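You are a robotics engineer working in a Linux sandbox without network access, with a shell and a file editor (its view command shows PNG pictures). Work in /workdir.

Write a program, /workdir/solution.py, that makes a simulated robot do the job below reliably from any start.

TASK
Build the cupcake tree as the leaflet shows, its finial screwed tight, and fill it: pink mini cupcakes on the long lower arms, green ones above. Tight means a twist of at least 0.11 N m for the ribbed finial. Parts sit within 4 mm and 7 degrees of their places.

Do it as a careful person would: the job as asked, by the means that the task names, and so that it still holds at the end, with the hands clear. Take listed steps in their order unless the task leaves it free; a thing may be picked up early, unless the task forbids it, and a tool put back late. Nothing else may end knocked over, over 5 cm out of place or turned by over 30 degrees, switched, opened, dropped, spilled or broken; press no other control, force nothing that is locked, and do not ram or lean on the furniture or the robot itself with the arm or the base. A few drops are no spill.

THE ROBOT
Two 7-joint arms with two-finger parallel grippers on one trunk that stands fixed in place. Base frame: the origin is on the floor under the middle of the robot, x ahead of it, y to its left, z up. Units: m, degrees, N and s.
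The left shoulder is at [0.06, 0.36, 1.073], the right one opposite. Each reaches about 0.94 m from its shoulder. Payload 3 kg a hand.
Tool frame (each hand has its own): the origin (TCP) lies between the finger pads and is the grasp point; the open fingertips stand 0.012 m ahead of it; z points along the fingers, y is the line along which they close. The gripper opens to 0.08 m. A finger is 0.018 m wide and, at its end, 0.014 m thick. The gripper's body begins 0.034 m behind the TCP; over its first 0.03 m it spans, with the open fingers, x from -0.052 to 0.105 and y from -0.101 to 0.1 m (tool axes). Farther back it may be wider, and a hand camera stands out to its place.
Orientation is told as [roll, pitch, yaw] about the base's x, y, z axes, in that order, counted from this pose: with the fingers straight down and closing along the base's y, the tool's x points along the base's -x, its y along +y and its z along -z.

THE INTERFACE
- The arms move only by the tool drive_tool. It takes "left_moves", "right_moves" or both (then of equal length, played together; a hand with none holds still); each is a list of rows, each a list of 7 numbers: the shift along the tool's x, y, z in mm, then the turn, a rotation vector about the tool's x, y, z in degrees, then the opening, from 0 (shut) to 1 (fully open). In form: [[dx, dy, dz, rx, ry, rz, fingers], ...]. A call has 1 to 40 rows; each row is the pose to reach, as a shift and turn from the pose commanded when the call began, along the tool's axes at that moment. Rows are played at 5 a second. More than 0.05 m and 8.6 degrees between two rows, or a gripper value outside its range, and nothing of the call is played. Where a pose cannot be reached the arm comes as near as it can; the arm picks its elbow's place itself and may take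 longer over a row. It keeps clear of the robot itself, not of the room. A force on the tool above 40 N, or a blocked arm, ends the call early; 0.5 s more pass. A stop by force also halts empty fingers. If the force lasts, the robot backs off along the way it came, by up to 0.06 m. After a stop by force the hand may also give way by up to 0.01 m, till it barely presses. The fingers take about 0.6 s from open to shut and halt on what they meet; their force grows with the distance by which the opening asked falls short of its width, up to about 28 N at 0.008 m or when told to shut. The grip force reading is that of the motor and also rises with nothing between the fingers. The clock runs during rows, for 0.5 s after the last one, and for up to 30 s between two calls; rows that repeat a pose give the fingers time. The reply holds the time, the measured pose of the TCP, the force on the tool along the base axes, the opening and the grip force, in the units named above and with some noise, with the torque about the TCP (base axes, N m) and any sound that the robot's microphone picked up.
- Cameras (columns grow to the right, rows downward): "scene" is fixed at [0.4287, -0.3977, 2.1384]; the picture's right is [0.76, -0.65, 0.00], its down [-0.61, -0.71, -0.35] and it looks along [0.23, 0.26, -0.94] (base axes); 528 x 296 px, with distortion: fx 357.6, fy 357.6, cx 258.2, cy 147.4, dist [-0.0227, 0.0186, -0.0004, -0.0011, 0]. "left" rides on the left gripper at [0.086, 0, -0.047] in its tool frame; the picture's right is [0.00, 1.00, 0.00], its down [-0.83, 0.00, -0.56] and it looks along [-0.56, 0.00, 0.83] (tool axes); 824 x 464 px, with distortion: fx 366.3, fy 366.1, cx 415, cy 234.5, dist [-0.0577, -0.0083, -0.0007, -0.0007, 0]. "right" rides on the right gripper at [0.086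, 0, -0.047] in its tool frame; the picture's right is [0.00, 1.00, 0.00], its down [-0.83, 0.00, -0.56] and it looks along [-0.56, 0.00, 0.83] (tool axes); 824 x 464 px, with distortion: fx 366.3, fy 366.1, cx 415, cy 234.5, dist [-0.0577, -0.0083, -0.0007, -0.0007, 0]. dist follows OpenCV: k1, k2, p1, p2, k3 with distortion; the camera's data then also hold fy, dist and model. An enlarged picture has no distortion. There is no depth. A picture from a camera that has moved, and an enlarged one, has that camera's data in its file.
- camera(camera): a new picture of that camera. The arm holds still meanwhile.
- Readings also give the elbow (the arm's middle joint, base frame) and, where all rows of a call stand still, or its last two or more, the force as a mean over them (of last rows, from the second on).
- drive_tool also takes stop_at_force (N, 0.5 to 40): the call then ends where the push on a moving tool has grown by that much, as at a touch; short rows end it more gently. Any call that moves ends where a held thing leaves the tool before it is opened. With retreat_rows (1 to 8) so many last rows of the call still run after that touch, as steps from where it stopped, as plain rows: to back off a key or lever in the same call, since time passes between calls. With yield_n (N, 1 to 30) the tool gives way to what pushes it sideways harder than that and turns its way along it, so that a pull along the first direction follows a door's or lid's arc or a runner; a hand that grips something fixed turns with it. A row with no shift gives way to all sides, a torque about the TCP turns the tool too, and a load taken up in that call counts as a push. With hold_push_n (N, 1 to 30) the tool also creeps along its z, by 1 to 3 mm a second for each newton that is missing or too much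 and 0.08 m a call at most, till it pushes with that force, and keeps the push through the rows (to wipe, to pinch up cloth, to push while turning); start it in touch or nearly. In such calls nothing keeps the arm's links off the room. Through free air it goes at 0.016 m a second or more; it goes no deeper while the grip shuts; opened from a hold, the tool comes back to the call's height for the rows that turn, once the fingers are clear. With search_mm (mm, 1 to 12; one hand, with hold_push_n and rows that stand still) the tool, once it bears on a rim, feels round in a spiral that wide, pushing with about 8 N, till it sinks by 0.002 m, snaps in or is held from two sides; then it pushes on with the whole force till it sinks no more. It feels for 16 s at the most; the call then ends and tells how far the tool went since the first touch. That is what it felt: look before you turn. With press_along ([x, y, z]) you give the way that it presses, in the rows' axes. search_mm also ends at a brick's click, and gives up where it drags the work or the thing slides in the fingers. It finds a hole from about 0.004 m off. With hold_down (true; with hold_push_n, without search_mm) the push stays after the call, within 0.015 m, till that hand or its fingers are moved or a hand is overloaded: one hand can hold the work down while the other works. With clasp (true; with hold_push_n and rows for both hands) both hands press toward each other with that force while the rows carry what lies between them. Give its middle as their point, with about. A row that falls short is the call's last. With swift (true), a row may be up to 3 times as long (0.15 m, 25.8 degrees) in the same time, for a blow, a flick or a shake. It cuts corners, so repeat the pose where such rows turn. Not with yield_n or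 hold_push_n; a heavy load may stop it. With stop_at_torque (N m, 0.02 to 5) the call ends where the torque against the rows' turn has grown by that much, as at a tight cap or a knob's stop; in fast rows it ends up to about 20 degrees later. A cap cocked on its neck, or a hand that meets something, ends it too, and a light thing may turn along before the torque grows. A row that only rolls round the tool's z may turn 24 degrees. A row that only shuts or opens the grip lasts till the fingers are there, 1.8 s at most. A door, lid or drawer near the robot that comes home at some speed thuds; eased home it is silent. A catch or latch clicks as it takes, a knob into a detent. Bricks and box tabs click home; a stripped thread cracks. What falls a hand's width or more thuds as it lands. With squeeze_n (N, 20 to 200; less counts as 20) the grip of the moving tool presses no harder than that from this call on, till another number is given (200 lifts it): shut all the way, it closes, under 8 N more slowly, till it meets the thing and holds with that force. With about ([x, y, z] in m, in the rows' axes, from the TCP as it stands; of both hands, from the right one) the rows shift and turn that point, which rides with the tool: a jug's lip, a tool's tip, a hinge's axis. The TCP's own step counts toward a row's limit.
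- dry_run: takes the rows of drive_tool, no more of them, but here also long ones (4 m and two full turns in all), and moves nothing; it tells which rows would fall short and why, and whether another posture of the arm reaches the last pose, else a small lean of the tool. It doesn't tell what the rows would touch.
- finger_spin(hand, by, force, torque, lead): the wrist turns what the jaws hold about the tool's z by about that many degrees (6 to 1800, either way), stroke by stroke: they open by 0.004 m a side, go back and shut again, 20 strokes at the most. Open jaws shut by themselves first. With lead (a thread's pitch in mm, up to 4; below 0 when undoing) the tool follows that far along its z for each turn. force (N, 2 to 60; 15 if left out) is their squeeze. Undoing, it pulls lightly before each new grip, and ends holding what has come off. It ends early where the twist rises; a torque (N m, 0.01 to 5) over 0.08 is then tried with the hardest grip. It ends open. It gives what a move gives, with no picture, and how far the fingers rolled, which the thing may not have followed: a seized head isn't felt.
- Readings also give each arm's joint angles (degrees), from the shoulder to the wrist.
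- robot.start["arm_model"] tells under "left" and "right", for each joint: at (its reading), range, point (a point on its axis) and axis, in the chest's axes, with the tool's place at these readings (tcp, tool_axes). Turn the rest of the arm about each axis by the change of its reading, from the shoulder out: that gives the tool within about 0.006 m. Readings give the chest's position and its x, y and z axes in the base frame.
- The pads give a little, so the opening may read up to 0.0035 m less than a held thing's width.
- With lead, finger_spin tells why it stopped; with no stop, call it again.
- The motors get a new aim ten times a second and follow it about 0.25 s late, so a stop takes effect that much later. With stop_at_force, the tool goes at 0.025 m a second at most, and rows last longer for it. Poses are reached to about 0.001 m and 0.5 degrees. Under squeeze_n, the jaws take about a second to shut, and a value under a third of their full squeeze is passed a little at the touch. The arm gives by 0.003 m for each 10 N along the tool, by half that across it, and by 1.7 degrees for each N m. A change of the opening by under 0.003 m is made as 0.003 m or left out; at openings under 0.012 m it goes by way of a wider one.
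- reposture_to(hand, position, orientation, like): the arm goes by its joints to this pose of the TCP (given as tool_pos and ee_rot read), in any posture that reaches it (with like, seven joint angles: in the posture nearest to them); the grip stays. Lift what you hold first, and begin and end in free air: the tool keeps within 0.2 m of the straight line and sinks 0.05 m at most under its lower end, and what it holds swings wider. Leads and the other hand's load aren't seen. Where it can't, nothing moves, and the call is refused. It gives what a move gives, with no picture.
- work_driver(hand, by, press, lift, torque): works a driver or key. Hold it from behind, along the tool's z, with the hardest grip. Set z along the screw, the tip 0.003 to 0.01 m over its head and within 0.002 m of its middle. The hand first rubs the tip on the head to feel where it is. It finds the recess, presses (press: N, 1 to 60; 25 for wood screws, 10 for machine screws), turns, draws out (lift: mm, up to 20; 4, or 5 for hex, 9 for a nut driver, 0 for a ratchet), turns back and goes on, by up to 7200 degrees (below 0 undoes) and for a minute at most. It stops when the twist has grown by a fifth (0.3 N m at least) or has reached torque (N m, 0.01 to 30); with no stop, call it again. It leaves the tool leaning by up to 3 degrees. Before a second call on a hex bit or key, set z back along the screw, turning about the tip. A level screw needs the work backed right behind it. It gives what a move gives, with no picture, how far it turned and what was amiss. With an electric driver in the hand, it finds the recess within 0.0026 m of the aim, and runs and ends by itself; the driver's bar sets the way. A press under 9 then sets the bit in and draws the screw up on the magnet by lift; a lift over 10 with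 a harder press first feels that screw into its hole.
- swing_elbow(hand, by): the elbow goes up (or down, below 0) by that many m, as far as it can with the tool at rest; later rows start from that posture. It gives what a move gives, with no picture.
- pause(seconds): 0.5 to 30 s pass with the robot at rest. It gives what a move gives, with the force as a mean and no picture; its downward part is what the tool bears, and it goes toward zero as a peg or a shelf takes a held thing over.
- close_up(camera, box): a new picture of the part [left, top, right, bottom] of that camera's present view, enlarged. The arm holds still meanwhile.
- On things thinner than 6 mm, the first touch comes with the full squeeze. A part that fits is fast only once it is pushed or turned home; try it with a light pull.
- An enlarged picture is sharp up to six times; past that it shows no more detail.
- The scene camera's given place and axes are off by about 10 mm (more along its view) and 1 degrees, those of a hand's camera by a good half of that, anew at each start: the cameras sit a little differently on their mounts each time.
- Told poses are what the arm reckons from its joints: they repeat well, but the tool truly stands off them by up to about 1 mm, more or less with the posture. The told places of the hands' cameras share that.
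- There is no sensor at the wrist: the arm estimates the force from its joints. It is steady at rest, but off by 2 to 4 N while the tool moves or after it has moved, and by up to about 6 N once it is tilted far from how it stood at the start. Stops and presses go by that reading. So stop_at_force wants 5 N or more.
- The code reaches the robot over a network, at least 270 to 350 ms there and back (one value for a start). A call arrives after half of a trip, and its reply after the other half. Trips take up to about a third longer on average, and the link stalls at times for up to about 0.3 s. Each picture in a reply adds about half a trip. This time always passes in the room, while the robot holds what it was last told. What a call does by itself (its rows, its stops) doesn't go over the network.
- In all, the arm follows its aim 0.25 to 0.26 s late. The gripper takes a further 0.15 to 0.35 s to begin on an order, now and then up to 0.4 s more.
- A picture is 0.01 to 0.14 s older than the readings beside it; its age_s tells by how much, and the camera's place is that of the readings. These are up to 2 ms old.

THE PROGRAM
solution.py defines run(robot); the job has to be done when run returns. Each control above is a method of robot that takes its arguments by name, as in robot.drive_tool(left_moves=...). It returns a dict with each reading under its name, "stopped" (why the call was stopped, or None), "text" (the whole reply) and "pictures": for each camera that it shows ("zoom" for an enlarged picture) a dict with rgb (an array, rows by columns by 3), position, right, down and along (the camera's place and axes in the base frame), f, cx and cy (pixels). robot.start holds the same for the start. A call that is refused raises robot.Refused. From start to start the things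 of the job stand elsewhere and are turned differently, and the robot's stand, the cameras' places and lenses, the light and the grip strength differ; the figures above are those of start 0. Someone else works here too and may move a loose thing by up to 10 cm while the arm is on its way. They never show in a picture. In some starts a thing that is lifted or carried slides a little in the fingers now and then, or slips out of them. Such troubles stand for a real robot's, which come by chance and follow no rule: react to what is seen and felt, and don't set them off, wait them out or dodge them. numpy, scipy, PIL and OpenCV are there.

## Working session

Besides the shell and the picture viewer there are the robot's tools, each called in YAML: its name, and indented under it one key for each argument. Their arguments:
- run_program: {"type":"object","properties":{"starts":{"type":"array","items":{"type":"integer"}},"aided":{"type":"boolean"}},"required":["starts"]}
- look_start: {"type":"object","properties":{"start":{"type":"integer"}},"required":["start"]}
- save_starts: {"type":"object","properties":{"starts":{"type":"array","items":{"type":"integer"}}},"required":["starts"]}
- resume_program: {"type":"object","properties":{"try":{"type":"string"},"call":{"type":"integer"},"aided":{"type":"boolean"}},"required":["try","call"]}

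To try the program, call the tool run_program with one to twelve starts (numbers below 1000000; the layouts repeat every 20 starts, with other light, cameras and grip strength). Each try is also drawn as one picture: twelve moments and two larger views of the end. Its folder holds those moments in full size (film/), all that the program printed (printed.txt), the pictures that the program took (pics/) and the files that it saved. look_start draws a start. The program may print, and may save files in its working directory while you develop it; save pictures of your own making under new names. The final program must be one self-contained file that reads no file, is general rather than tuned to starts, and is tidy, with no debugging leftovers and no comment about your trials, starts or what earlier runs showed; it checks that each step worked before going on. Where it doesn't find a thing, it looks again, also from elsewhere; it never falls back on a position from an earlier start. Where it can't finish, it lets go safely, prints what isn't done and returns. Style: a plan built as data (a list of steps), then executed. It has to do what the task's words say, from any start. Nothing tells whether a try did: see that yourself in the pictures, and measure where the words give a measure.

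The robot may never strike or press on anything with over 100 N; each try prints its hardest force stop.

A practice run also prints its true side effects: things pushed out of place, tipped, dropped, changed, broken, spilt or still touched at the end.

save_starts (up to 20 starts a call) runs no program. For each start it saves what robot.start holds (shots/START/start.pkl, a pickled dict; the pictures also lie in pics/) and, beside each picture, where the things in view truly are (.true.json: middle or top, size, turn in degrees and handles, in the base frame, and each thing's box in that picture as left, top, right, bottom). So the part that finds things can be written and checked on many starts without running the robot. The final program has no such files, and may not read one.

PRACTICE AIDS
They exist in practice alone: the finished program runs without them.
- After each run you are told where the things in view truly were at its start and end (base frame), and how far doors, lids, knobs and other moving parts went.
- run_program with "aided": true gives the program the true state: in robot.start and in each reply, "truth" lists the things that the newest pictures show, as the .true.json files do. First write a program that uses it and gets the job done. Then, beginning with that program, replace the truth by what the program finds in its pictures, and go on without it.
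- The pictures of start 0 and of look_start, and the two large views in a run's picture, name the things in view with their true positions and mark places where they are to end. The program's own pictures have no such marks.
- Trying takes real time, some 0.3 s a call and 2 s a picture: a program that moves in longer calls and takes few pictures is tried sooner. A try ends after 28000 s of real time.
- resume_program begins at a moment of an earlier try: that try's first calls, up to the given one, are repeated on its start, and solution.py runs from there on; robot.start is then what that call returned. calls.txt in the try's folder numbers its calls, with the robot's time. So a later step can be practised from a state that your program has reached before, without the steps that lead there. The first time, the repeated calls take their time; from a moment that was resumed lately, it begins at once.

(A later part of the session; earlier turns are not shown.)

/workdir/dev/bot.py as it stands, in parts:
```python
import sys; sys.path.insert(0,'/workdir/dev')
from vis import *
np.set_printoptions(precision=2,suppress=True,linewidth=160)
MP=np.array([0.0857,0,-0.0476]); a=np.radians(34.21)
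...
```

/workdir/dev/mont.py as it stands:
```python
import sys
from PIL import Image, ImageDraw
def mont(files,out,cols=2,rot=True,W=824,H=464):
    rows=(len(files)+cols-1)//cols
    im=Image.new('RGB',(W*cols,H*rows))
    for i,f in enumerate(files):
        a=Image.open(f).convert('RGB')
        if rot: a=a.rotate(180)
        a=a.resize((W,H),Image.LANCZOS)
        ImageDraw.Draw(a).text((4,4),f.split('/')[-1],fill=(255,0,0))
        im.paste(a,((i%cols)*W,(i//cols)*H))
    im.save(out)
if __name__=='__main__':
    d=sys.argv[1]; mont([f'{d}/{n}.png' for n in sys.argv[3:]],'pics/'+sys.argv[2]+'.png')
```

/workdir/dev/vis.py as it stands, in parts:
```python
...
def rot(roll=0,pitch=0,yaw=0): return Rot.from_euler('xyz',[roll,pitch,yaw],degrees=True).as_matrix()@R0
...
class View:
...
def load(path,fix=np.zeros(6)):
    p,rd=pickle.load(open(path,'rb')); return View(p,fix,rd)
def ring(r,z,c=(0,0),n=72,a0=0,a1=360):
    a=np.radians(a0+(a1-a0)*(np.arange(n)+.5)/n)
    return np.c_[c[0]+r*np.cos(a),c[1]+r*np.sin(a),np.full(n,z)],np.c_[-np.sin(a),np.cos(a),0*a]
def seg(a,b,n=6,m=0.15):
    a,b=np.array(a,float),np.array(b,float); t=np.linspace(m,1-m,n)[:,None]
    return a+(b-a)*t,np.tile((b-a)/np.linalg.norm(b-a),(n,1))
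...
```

```bash
cd /workdir/dev; cat > geo.py <<'E'
import numpy as np, itertools, time
from scipy.spatial.transform import Rotation as Rot
from vis import ring,seg,join,ngon
def frame(pos=(0,0,0),yaw=0,pitch=0,roll=0):
    T=np.eye(4); T[:3,3]=pos
    a,b=np.radians(yaw),np.radians(pitch); c,s,C,S=np.cos(a),np.sin(a),np.cos(b),np.sin(b)
    T[:3,:3]=[[c*C,-s,c*S],[s*C,c,s*S],[-S,0,C]]; return T
def apply(T,P): return P@T[:3,:3].T+T[:3,3]
def rings(*L): return np.vstack([ring(r,z,n=max(6,int(r*900)))[0] for r,z in L])
def armpts(L): return np.vstack([rings((.0236,.0203),(.0195,.008))+[L,0,0],seg((-.004,0,.008),(L,0,.008),12,0)[0]])
HULL=dict(foot=rings((.075,.01),(.019,.04)),post=rings(*[(.009,z) for z in np.arange(.03,.19,.012)],(.014,.034),(.004,.208)),
 hub=rings((.029,.08),(.029,.054),(.013,.03)),long=armpts(.09),short=armpts(.05),finial=rings((.015,.03),(.015,.016),(.01,.0365)),cake=rings((.0227,.022),(.015,.037),(.004,.049)))
def boxes(w):
    w/=2
    B=[(-.028,-.103,.034,.028,.103,.135),(.028,-.02,.045,.054,.02,.09),(-.118,-.02,.044,-.028,.02,.09),(-.048,-.048,.1,.048,.048,.3)]
    for a in [(-.009,w,-.012,.009,w+.014,.012),(-.011,w+.006,.018,.011,w+.027,.034)]:
        B+=[a,(a[0],-a[4],a[2],a[3],-a[1],a[5])]
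    B=np.array(B); return (B[:,:3]+B[:,3:])/2,(B[:,3:]-B[:,:3])/2
BONUS=np.array([0,0,0,0,.008,.008,.008,.008])
def clearance(T,w,P):
    Q=(P-T[:3,3])@T[:3,:3]; Q=Q[(Q[:,2]>-.04)&(Q[:,0]**2+Q[:,1]**2<.15**2)]
    if not len(Q): return 1
    c,h=boxes(w); d=np.abs(Q[:,None]-c)-h
    return ((np.linalg.norm(np.maximum(d,0),axis=2)+np.minimum(d.max(2),0)).min(0)+BONUS).min()
SH={'left':np.array([.06,.36,1.073]),'right':np.array([.06,-.36,1.073])}
def reach(h,T):
    d=T[:3,3]+.207*T[:3,2]-SH[h]; u=np.array([d[0],d[1],0]); u-=T[:3,2]*(u@T[:3,2]); u/=np.linalg.norm(u)
    return .719-np.linalg.norm(d-.088*u)
def j7(h,T):
    d=T[:3,3]-SH[h]; a=np.degrees(np.arctan2(-T[0,1],T[1,1])-np.arctan2(d[1],d[0]))*(1 if h=='left' else -1)
    return (a+45+180)%360-180-45
def margin(h,T,w,P,lift,cap=.014):
    U=T.copy(); U[2,3]+=lift
    m=min(cap,reach(h,T),reach(h,U),(164-8-abs(j7(h,T)+45))/1000)
    if m<-.005: return m
    return min(m,clearance(T,w,P),clearance(U,w,P))
def grips(kind):
    if kind in('long','short'):
        x,z=(.048,.012) if kind=='long' else (.0135,.014)
        for side in (180,0):
            for lean in ((0,-10,-15,5) if kind=='long' else (0,-10,-15)):
                yield frame((x,0,z),side,lean if side==0 else -lean),.017,(side,lean)
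    if kind=='cake':
        for p in(0,-8,8,-15,15):
            for y in range(0,360,15): yield frame((0,0,.024),y,p),.056,(y,p)
    if kind=='hub':
        for y in range(0,360,15): yield frame((0,0,.076),y,0),.08,(y,0)
    if kind=='finial':
        for y in range(0,360,15): yield frame((0,0,.026),y,0),.05,(y,0)
SYM=dict(long=360,short=360,cake=15,hub=120,finial=15)
def cloud(W): return np.vstack([apply(T,HULL[k]) for k,T in W.values()])
def choose(W,name,goal,hands=('left','right')):
    kind,T=W[name]; P0=cloud(W); P1=cloud({**W,name:(kind,goal)}); best=(-1,None); cache={}
    for h in hands:
        for G,w,tag in grips(kind):
            pen=abs(tag[1])*.0001
            a=margin(h,T@G,w,P0,.04)
            if a-pen<=best[0]: continue
            for s in range(0,360,SYM[kind]):
                key=(h,(tag[0]+s)%360,tag[1])
                if key not in cache: cache[key]=margin(h,goal@frame(yaw=s)@G,w,P1,.035)
                m=min(a,cache[key])-pen
                if m>best[0]: best=(m,(h,tag,s,round(a*1000,1),round(cache[key]*1000,1)))
    return best
def world():
    W={}
    for i,y in enumerate((.106,.214,.322)): W[f'long{i}']=('long',frame((.655,y,.781)))
    for i,y in enumerate((.052,.16,.268)): W[f'short{i}']=('short',frame((.655,y,.781)))
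    for i,y in enumerate((-.272,-.347,-.422)): W[f'pink{i}']=('cake',frame((.655,y,.75))); W[f'green{i}']=('cake',frame((.73,y,.75)))
    W['hub1']=('hub',frame((.743,-.19,.75),30)); W['finial']=('finial',frame((.8,-.31,.75)))
    return W
def evaluate(x,y,phi,show=False,floor=-1):
    W=world(); F=frame((x,y,.75),phi); W['foot']=('foot',F); W['post']=('post',F@frame((0,0,.012))); W['hub0']=('hub',F@frame((0,0,.046)))
    worst=[1]
    def do(names,goals):
        names=list(names); opts=[(choose(W,n,g),n,i) for i,g in enumerate(goals) for n in names] if names[0][0] in'ls' else None
        if opts:
            M={(n,i):r for r,n,i in opts}
            perm=max(itertools.permutations(names),key=lambda p:sorted(M[n,i][0] for i,n in enumerate(p)))
        else: perm=names
        for i,n in enumerate(perm):
            r=M[n,i] if opts else choose(W,n,goals[i],('right',))
            W[n]=(W[n][0],goals[i]); worst.append(r[0])
            if show: print('  ',n,np.round(goals[i][:3,3],3),round(r[0]*1000,1),r[1])
            if r[0]<floor: return False
        return True
    lo=[F@frame(yaw=a)@frame((.021,0,.126)) for a in(0,120,240)]; hi=[F@frame(yaw=a)@frame((.021,0,.206)) for a in(60,180,300)]
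    ok=do([f'long{i}' for i in range(3)],lo) and do(['hub1'],[F@frame((0,0,.126),60)]) and do([f'short{i}' for i in range(3)],hi) and do(['finial'],[F@frame((0,0,.206))]) \
      and do([f'pink{i}' for i in range(3)],[g@frame((.09,0,.0112)) for g in lo]) and do([f'green{i}' for i in range(3)],[g@frame((.05,0,.0112)) for g in hi])
    return min(worst)
if __name__=='__main__':
    t=time.time(); evaluate(.752,-.072,80,True); print(time.time()-t)
    res=[]
    for x in np.arange(.70,.771,.01):
        for y in np.arange(-.09,-.029,.01):
            row=[evaluate(x,y,p,floor=0.0) for p in range(0,120,10)]
            if max(row)>0: print(round(x,3),round(y,3),'d=%d'%(np.hypot(x-.795,y+.05)*1000),np.round(np.array(row)*1000).astype(int),flush=True)
E
timeout 550 python3 geo.py
```

```text
   long1 [ 0.756 -0.051  0.876] 10.4 ('left', (180, 5), 0, 14.0, np.float64(10.9))
   long2 [ 0.732 -0.079  0.876] 9.8 ('left', (180, 5), 0, 14.0, np.float64(10.3))
   long0 [ 0.768 -0.085  0.876] 6.1 ('right', (180, 0), 0, np.float64(9.1), np.float64(6.1))
   hub1 [ 0.752 -0.072  0.876] 2.9 ('right', (45, 0), 0, np.float64(2.9), 14.0)
   short2 [ 0.736 -0.059  0.956] 10.0 ('left', (180, 0), 0, np.float64(13.2), np.float64(10.0))
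   short1 [ 0.748 -0.093  0.956] 7.8 ('right', (180, -10), 0, 14.0, np.float64(8.8))
   short0 [ 0.772 -0.065  0.956] 9.3 ('right', (0, 0), 0, np.float64(13.2), np.float64(9.3))
   finial [ 0.752 -0.072  0.956] 14.0 ('right', (0, 0), 0, 14.0, 14.0)
   pink0 [0.771 0.037 0.887] -4.8 ('right', (0, 8), 195, np.float64(8.8), np.float64(-4.0))
   pink1 [ 0.648 -0.11   0.887] 9.0 ('right', (0, 0), 180, np.float64(9.0), np.float64(9.0))
   pink2 [ 0.837 -0.143  0.887] 8.0 ('right', (0, 8), 180, np.float64(8.8), np.float64(8.8))
   green0 [ 0.698 -0.026  0.967] 9.0 ('right', (0, 0), 0, np.float64(9.0), np.float64(9.0))
   green1 [ 0.74  -0.142  0.967] 9.0 ('right', (0, 0), 30, np.float64(9.0), np.float64(9.0))
   green2 [ 0.819 -0.048  0.967] 7.5 ('right', (0, -15), 0, np.float64(9.0), np.float64(9.0))
0.28943324089050293
0.74 -0.08 d=62 [ -7 -10 -12 -13 -11  -8  -5  -7  -3   3  -1 -10]
0.74 -0.07 d=58 [ -6  -2  -3  -8 -11  -6  -8  -6  -4   5  -8 -10]
0.74 -0.06 d=55 [ -2  -6  -6 -11  -6  -6  -5  -5  -5   5  -5  -9]
0.74 -0.05 d=55 [-6 -6 -6 -6 -6 -3 -2 -1 -6  3 -8  0]
0.75 -0.09 d=60 [ -1  -4 -25 -25 -24 -22 -18  -4  -8  -7   1 -14]
0.75 -0.08 d=54 [ -4  -6  -6 -22 -19 -17 -13  -7  -2   3  -1  -7]
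0.75 -0.07 d=49 [ -6  -6  -6 -17 -14 -11  -9  -6  -5   4  -2  -1]
0.76 -0.08 d=46 [ -6 -25 -25 -25 -25 -25 -22  -9  -3   1  -2 -15]
```

```bash
cd /workdir/dev; sed -e 's/for y in range(0,360,15): yield frame((0,0,.076)/for y in range(0,360,5): yield frame((0,0,.076)/' -e 's/for y in range(0,360,15): yield frame((0,0,.024)/for y in range(0,360,5): yield frame((0,0,.024)/' -e 's/cake=15/cake=5/' -e 's/(0,-8,8,-15,15)/(0,-8,8,-15,15,22)/' -i geo.py
python3 - <<'E'
import re
s=open('geo.py').read()
s=s.replace("if a-pen<=best[0]: continue","if RELAY and kind=='cake': a=.009\n            if a-pen<=best[0]: continue").replace("choose(W,n,goals[i],('right',))","choose(W,n,goals[i],('right','left') if RELAY and n[0]=='p' else ('right',))")
s=s.replace("SYM=dict","import sys\nRELAY=len(sys.argv)>1\nSYM=dict")
s=s[:s.index("if __name__")]+'''if __name__=='__main__':
    for x in np.arange(.72,.771,.01):
        for y in np.arange(-.09,-.039,.01):
            row=[evaluate(x,y,p,floor=0.002) for p in range(65,106,5)]
            if max(row)>0.002: print(round(x,3),round(y,3),'d=%d'%(np.hypot(x-.795,y+.05)*1000),np.round(np.array(row)*1000).astype(int),flush=True)
'''
open('geo.py','w').write(s)
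E
(timeout 560 python3 geo.py > /tmp/a.txt &) ; timeout 560 python3 geo.py relay > /tmp/b.txt; sleep 5; echo 65..105; cat /tmp/a.txt; echo relay; cat /tmp/b.txt
```

```text
65..105
0.72 -0.08 d=80 [ -5  -5  -3   2  -2  -8  -9 -11 -14]
0.73 -0.08 d=71 [ -5  -4  -3   0   3  -2  -8 -10 -10]
0.73 -0.07 d=68 [ -5  -1  -4  -2   4  -3  -8  -9 -10]
0.74 -0.08 d=62 [ 2 -6 -5 -2  1  3 -2  2 -9]
0.74 -0.07 d=58 [ -1  -6  -6  -3   1   6  -2  -8 -10]
0.74 -0.06 d=55 [-1 -5 -8 -5  0  5 -2 -5 -8]
0.74 -0.05 d=55 [-6 -1 -6 -6 -5  3 -2 -8 -8]
0.75 -0.08 d=54 [-7  0 -6 -5  1  3  2 -1  0]
0.75 -0.07 d=49 [-3 -6 -6 -5 -4  4  4 -2  1]
0.75 -0.06 d=46 [ 2 -6 -7 -5 -5 -1  4  1 -3]
relay
0.72 -0.08 d=80 [ -5  -5  -3   2  -2  -8  -9 -11 -14]
0.72 -0.07 d=77 [ -5  -5  -1   6  -3  -8 -10 -10 -14]
0.72 -0.06 d=75 [ -5  -3   4   5  -3  -4  -8 -10 -14]
0.72 -0.05 d=75 [ -3  -1   3   3  -3  -8  -9 -10 -14]
0.73 -0.09 d=76 [-5 -5  0  5 -1 -5 -5 -5 -5]
0.73 -0.08 d=71 [ -5  -4   3   6   3  -2  -8 -10 -10]
0.73 -0.07 d=68 [ -5  -1   5   6   6  -3  -8  -9 -10]
0.73 -0.06 d=65 [-4  3  6  6  6 -3 -6 -8 -9]
0.73 -0.05 d=65 [ 2  3  5  6  6 -3 -8 -9 -9]
0.73 -0.04 d=65 [ -7  -4   0   2   6  -3  -8 -10 -10]
0.74 -0.09 d=68 [-3  0  5 -3 -5 -5 -5 -5  2]
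0.74 -0.08 d=62 [ 2  4  6  3  2  3 -2  2 -9]
0.74 -0.07 d=58 [ -1   5   6   6   6   6  -2  -8 -10]
0.74 -0.06 d=55 [-1  6  6  6  6  6 -2 -5 -8]
0.74 -0.05 d=55 [-6 -1  6  6  6  6 -2 -8 -8]
0.74 -0.04 d=55 [-10  -7  -2   5   6   4  -2  -8  -1]
0.75 -0.08 d=54 [-7  0  2  2  3  3  2 -1  0]
0.75 -0.07 d=49 [-3  5  6  6  6  4  4 -2  1]
0.75 -0.06 d=46 [ 2  5  6  6  6  4  4  1 -3]
0.75 -0.05 d=45 [-11  -5   4   6   4   4   2  -3  -6]
0.75 -0.04 d=46 [-16 -11  -5   3   4   2  -2  -6  -6]
0.76 -0.07 d=40 [-12  -4   3   5   4   3  -1  -5  -1]
0.76 -0.06 d=36 [-7  0  6  4  4  0 -4 -6 -6]
0.76 -0.05 d=35 [-3 -5  3  4  1 -3 -6 -6 -6]
0.76 -0.04 d=36 [  1 -15  -6   2  -2  -6  -6  -6  -6]
0.77 -0.05 d=25 [-12  -5   2  -3  -6  -6  -6  -6  -6]
```

```bash
cd /workdir; python3 - <<'E'
import pickle,numpy as np
from PIL import Image,ImageDraw
im=Image.new('RGB',(4*500,5*282*1))
for i in range(20):
    s=pickle.load(open(f'shots/{i}/start.pkl','rb'))
    a=Image.fromarray(s['pictures']['right' if i%2 else 'left']['rgb']).rotate(180).resize((500,282),Image.LANCZOS)
    ImageDraw.Draw(a).text((4,4),str(i),fill=(255,0,0)); im.paste(a,((i%4)*500,(i//4)*282))
im.save('pics/m1.png')
E
```

```text
(no output)
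```

View /workdir/pics/m1.png

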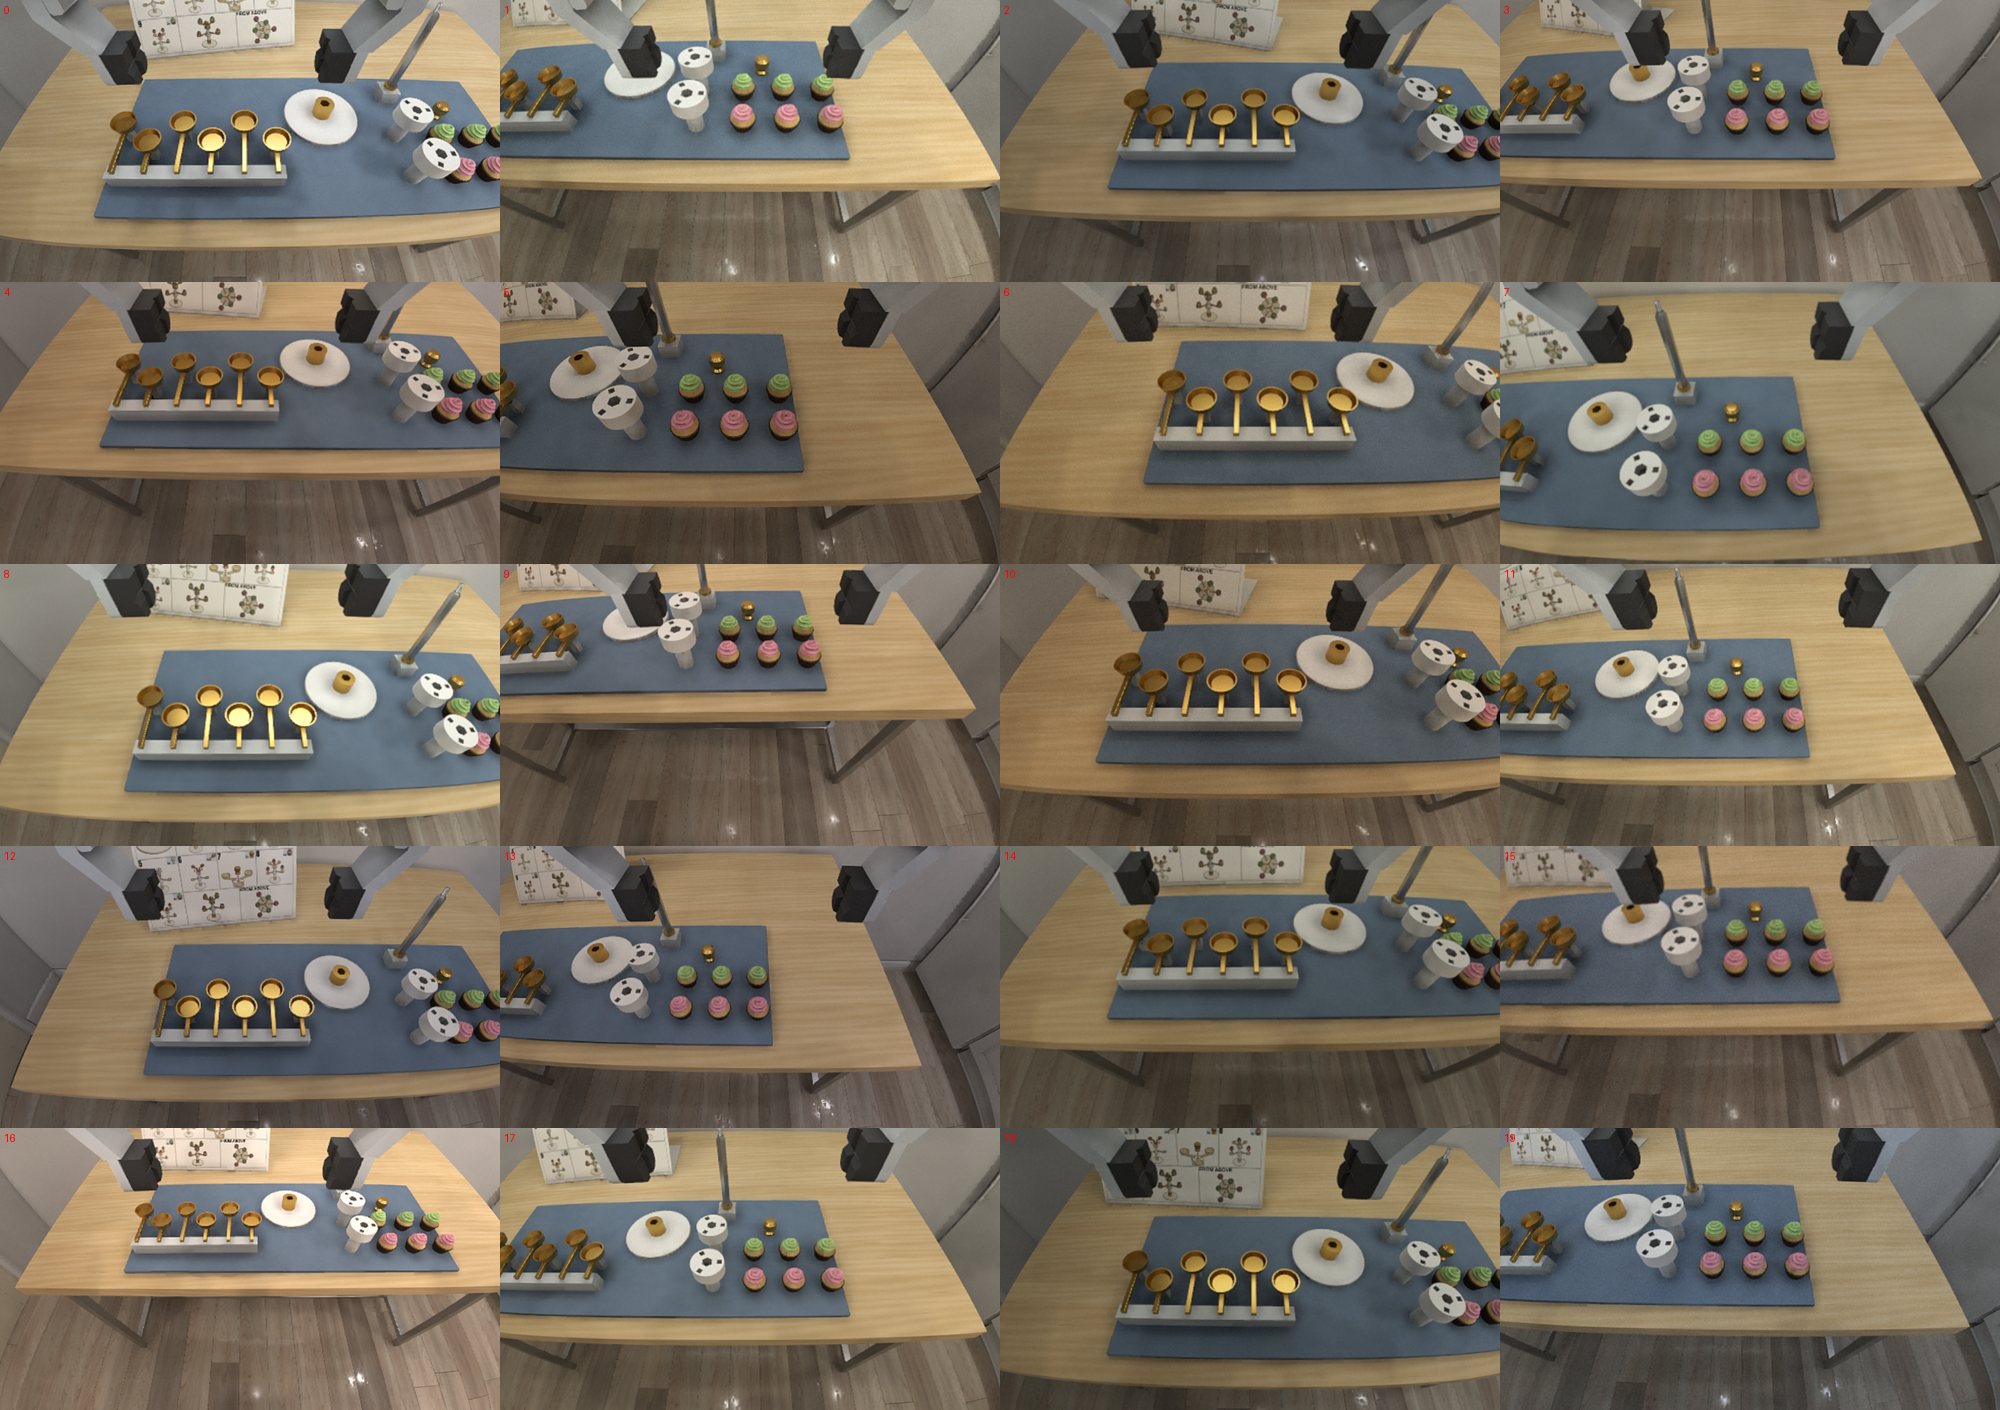

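```bash
cd /workdir/dev; cat > col.py <<'E'
import pickle,numpy as np,cv2
from vis import *
H=np.zeros((300,400))
for i in range(20):
    s=pickle.load(open(f'../shots/{i}/start.pkl','rb'))
    for h in('left','right'):
        v=View(s['pictures'][h]); L=np.log(v.img+2); c=np.dstack([L[...,0]-L[...,1],L[...,2]-L[...,1]])
        m=(c[...,1]-c[...,0]>0.2)&(v.img.max(2)>30)
        n,lab,st,_=cv2.connectedComponentsWithStats(m.astype(np.uint8)); k=1+st[1:,4].argmax(); mat=lab==k
        med=np.median(c[mat],0); b=np.median(L[mat][:,1])
        hull=np.zeros(mat.shape,np.uint8); cv2.fillConvexPoly(hull,cv2.convexHull(cv2.findNonZero(mat.astype(np.uint8))),1)
        w=(hull>0)&(L[...,1]>b+0.45)&(c[...,1]>-.25)&(abs(c[...,0])<.2)
        print(i,h,med.round(2),np.exp(b).round(),st[k,4],'white',(np.median(c[w],0)-med).round(2) if w.any() else '',(np.median(L[w][:,1])-b).round(2) if w.any() else '')
        d=(c-med)[hull>0]
        H+=np.histogram2d(d[:,1],d[:,0],bins=(300,400),range=((-2.2,0.8),(-0.5,1.5)))[0]
im=cv2.applyColorMap((np.log1p(H)/np.log1p(H.max())*255).astype(np.uint8),cv2.COLORMAP_TURBO); im=cv2.resize(im,(1200,900),interpolation=cv2.INTER_NEAREST)
for x in np.arange(-.4,1.5,.2): cv2.line(im,(int((x+.5)*600),0),(int((x+.5)*600),900),(128,128,128)); cv2.putText(im,'%.1f'%x,(int((x+.5)*600),15),0,.5,(255,255,255))
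for y in np.arange(-2.2,.8,.2): cv2.line(im,(0,int((y+2.2)*300)),(1200,int((y+2.2)*300)),(128,128,128)); cv2.putText(im,'%.1f'%y,(0,int((y+2.2)*300)),0,.5,(255,255,255))
cv2.imwrite('../pics/m1.png',im)
E
python3 col.py 2>&1 | head -42
```

```text
0 left [-0.14  0.13] 117.0 83585 white [ 0.14 -0.15] 0.68
0 right [-0.11  0.12] 121.0 43891 white [ 0.14 -0.16] 0.64
1 left [-0.14  0.11] 106.0 89196 white [ 0.15 -0.15] 0.7
1 right [-0.16  0.11] 114.0 60087 white [ 0.15 -0.15] 0.68
2 left [-0.15  0.12] 88.0 66921 white [ 0.15 -0.16] 0.63
2 right [-0.13  0.12] 63.0 57971 white [ 0.16 -0.17] 0.66
3 left [-0.14  0.13] 108.0 40252 white [ 0.15 -0.16] 0.64
3 right [-0.12  0.1 ] 94.0 47627 white [ 0.15 -0.16] 0.65
4 left [-0.09  0.11] 89.0 177 white  
4 right [-0.12  0.15] 71.0 52718 white [ 0.16 -0.18] 0.68
5 left [-0.11  0.1 ] 90.0 182 white  
5 right [-0.11  0.1 ] 83.0 109 white  
6 left [-0.12  0.08] 103.0 179 white  
6 right [-0.12  0.1 ] 103.0 28791 white [ 0.15 -0.16] 0.65
7 left [-0.2   0.12] 91.0 9236 white [ 0.13 -0.14] 0.58
7 right [-0.15  0.1 ] 92.0 81603 white [ 0.15 -0.16] 0.72
8 left [-0.14  0.1 ] 119.0 75426 white [ 0.15 -0.15] 0.67
8 right [-0.14  0.09] 91.0 47700 white [ 0.15 -0.16] 0.67
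9 left [-0.12  0.12] 93.0 63977 white [ 0.15 -0.16] 0.67
9 right [-0.1   0.11] 101.0 852 white  
Traceback (most recent call last):
  File "/workdir/dev/col.py", line 9, in <module>
    n,lab,st,_=cv2.connectedComponentsWithStats(m.astype(np.uint8)); k=1+st[1:,4].argmax(); mat=lab==k
                                                                         ~~~~~~~~~~~~~~~^^
ValueError: attempt to get argmax of an empty sequence
```

View /workdir/pics/m1.png

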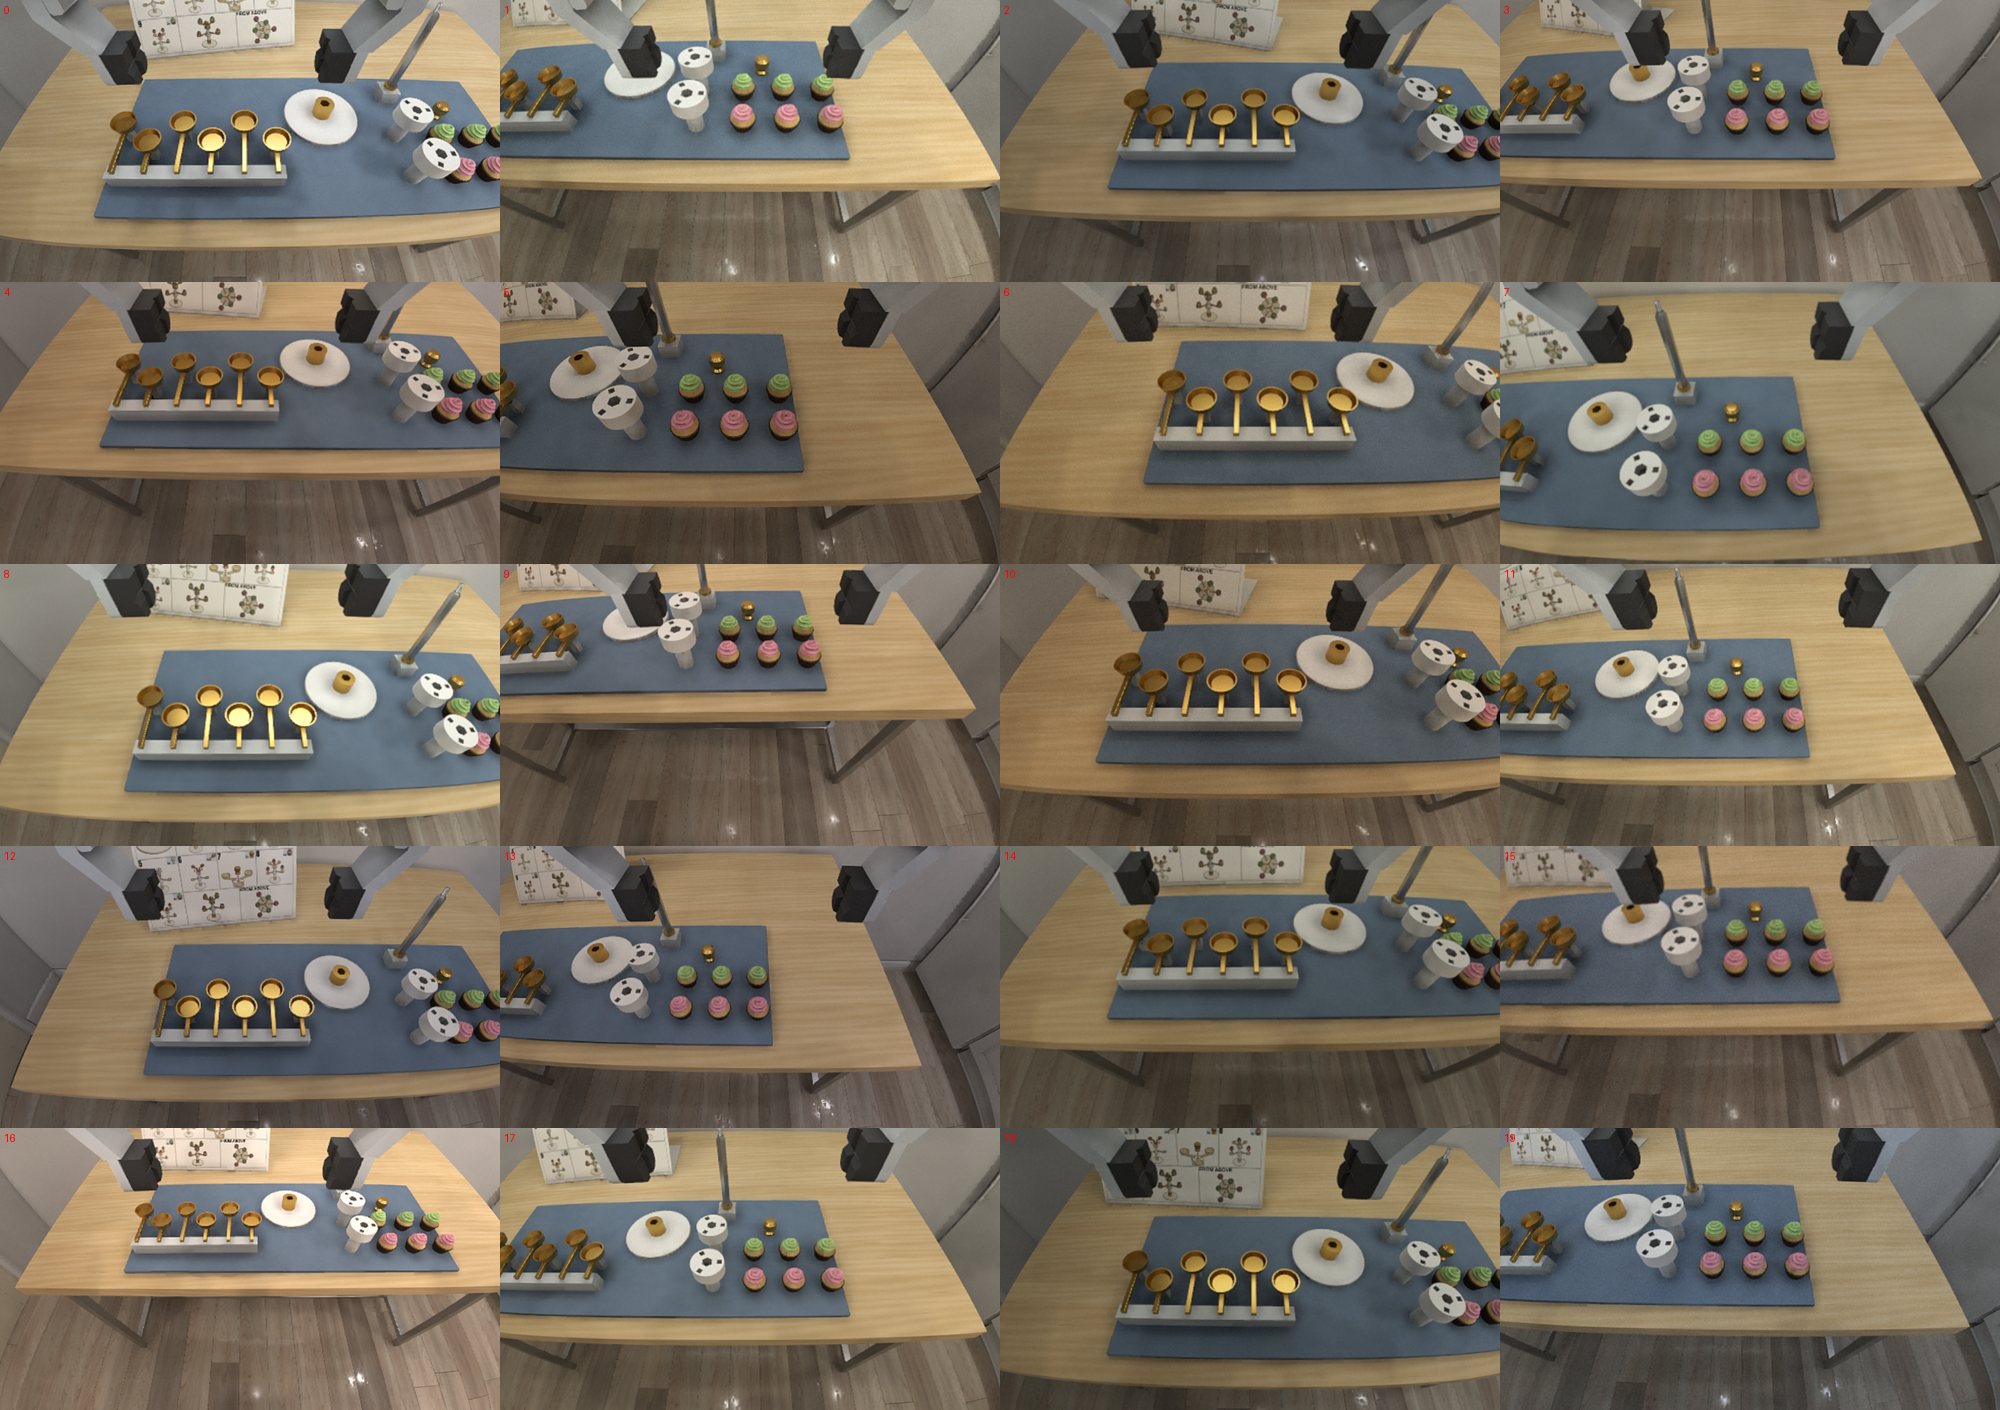

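```bash
cd /workdir/dev; sed -i 's/m=(c\[...,1\]-c\[...,0\]>0.2)&(v.img.max(2)>30)/bl=c[...,1]-c[...,0]; m=(bl>np.quantile(bl,.97)-.12)\&(v.img.max(2)>30)/' col.py; python3 col.py 2>&1 | tail -32
```

```text
4 left [-0.07  0.09] 93.0 65434 white [ 0.15 -0.16] 0.66
4 right [-0.12  0.15] 71.0 53994 white [ 0.16 -0.17] 0.68
5 left [-0.09  0.08] 86.0 64001 white [ 0.14 -0.15] 0.65
5 right [-0.09  0.08] 77.0 69694 white [ 0.15 -0.16] 0.7
6 left [-0.09  0.06] 92.0 77579 white [ 0.14 -0.15] 0.62
6 right [-0.11  0.09] 101.0 86207 white [ 0.14 -0.15] 0.67
7 left [-0.2   0.12] 91.0 9379 white [ 0.13 -0.14] 0.58
7 right [-0.15  0.1 ] 92.0 84701 white [ 0.15 -0.16] 0.72
8 left [-0.14  0.1 ] 118.0 81190 white [ 0.15 -0.15] 0.68
8 right [-0.14  0.09] 90.0 51755 white [ 0.15 -0.15] 0.68
9 left [-0.12  0.12] 92.0 67641 white [ 0.15 -0.16] 0.67
9 right [-0.08  0.09] 101.0 47348 white [ 0.14 -0.16] 0.68
10 left [-0.07  0.05] 86.0 83409 white [ 0.14 -0.15] 0.67
10 right [-0.11  0.06] 92.0 42937 white [ 0.15 -0.15] 0.65
11 left [-0.13  0.09] 95.0 93075 white [ 0.15 -0.15] 0.71
11 right [-0.13  0.08] 104.0 59946 white [ 0.15 -0.15] 0.66
12 left [-0.12  0.16] 85.0 72620 white [ 0.15 -0.16] 0.66
12 right [-0.12  0.11] 102.0 74049 white [ 0.15 -0.16] 0.66
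13 left [-0.16  0.18] 96.0 85443 white [ 0.15 -0.17] 0.66
13 right [-0.1   0.14] 83.0 55886 white [ 0.16 -0.17] 0.67
14 left [-0.13  0.08] 80.0 47681 white [ 0.15 -0.15] 0.66
14 right [-0.17  0.1 ] 76.0 59845 white [ 0.16 -0.16] 0.69
15 left [-0.14  0.13] 112.0 71194 white [ 0.15 -0.16] 0.65
15 right [-0.09  0.11] 89.0 58377 white [ 0.15 -0.16] 0.68
16 left [-0.08  0.1 ] 124.0 41438 white [ 0.11 -0.15] 0.67
16 right [-0.09  0.1 ] 97.0 46231 white [ 0.14 -0.16] 0.7
17 left [-0.11  0.1 ] 101.0 100507 white [ 0.14 -0.15] 0.67
17 right [-0.13  0.1 ] 108.0 63681 white [ 0.15 -0.15] 0.69
18 left [-0.14  0.1 ] 81.0 86393 white [ 0.15 -0.16] 0.72
18 right [-0.14  0.08] 97.0 53936 white [ 0.15 -0.16] 0.7
19 left [-0.17  0.14] 97.0 65218 white [ 0.16 -0.17] 0.62
19 right [-0.17  0.16] 95.0 62758 white [ 0.16 -0.17] 0.66
```

View /workdir/pics/m1.png

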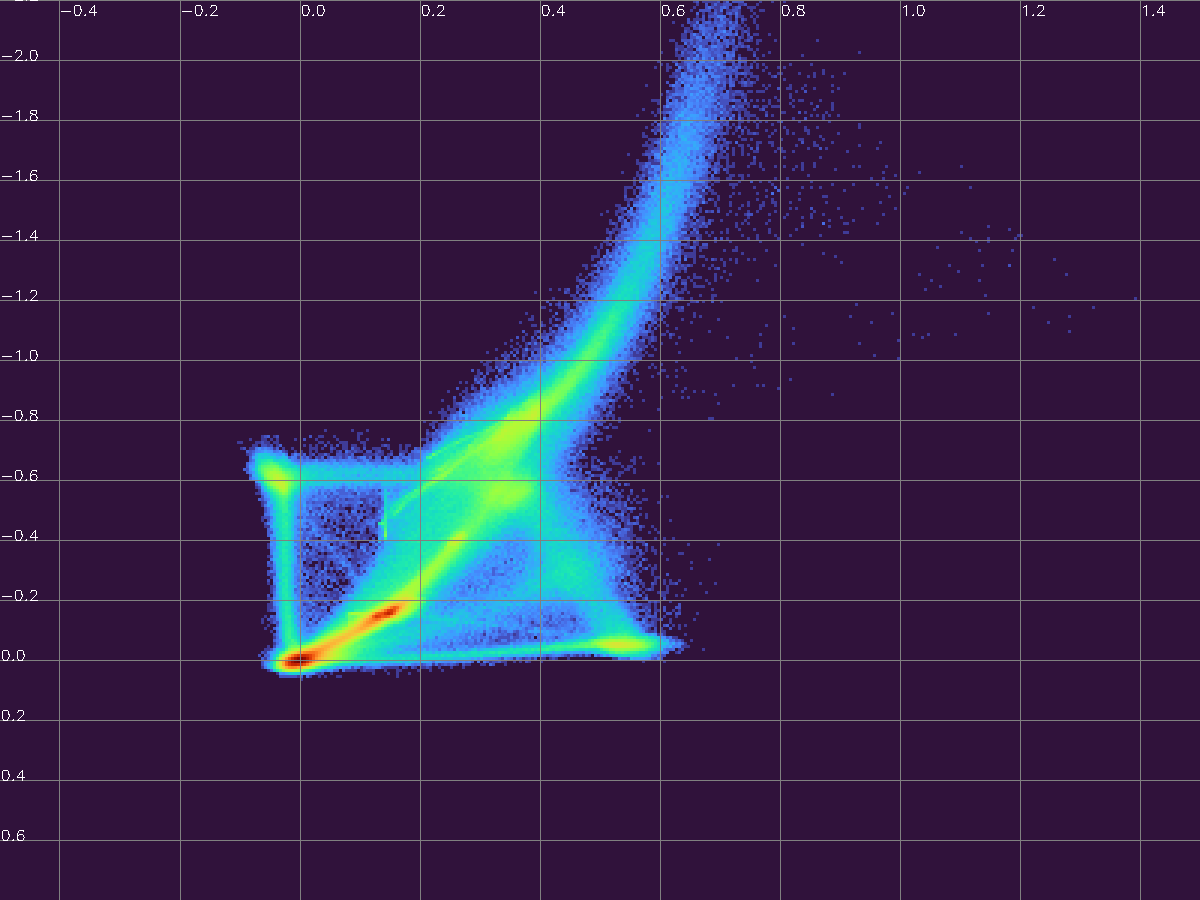

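```bash
cd /workdir; ls runs/006_start0/*.png runs/008_start1/*.png | xargs -n1 basename | tr '\n' ' '; python3 - <<'E'
import sys; sys.path.insert(0,'dev')
from mont import mont
mont(['runs/006_start0/'+n+'.png' for n in('rf0','rp0','rt0','rn0','rn1','rc0')]+['runs/008_start1/'+n+'.png' for n in('postheld','postheldz','postdone')],'pics/m1.png',3,True,660,372)
import pickle,numpy as np
from vis import *
for i in range(0,20,4):
    s=pickle.load(open(f'shots/{i}/start.pkl','rb'))
    for h in('left','right'):
        v=View(s['pictures'][h]); R=rot(*s[h+'_ee_rot']); print(i,(R.T@(v.c0-s[h+'_tool_pos'])*1000).round(2),Rot.from_matrix(R.T@v.R0).as_euler('zyx',degrees=True).round(2),v.p['f'],v.p['rgb'].shape)
E
```

```text
film.png la0.png la1.png la2.png la3.png la4.png lf0.png lf1.png lf2.png lf3.png lf4.png rc0.png rc1.png rc2.png rf0.png rf1.png rf2.png rfing.png rfingz.png rfw0.png rfw1.png rfw2.png rh0.png rh1.png rh2.png rh3.png rh4.png rh5.png rh6.png rh7.png rh8.png rh9.png rn0.png rn1.png rn2.png rp0.png rpw0.png rt0.png rt1.png boss.png film.png postdone.png postheld.png postheldz.png postin.png postover.png postover2.png 0 [ 85.18  -0.45 -47.65] [ 90.15 -34.19   0.11] 366.3 (464, 824, 3)
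0 [ 85.58  -0.2  -47.75] [ 9.013e+01 -3.417e+01  7.000e-02] 366.3 (464, 824, 3)
4 [ 86.   -0.8 -47.6] [ 8.991e+01 -3.420e+01 -5.000e-02] 366.3 (464, 824, 3)
4 [ 8.592e+01  5.000e-02 -4.775e+01] [ 8.990e+01 -3.417e+01 -4.000e-02] 366.3 (464, 824, 3)
8 [ 84.99   0.5  -47.55] [ 9.004e+01 -3.424e+01 -6.000e-02] 366.3 (464, 824, 3)
8 [ 85.6   -0.35 -47.6 ] [ 89.97 -34.25  -0.1 ] 366.3 (464, 824, 3)
12 [ 86.3   0.2 -47.7] [ 8.998e+01 -3.422e+01 -6.000e-02] 366.3 (464, 824, 3)
12 [ 85.7  -0.1 -47.7] [ 89.94 -34.27  -0.1 ] 366.3 (464, 824, 3)
16 [ 85.28  -0.43 -47.55] [ 89.93 -34.32  -0.  ] 366.3 (464, 824, 3)
16 [ 86.   -0.1 -47.6] [ 90.05 -34.26   0.11] 366.3 (464, 824, 3)
```

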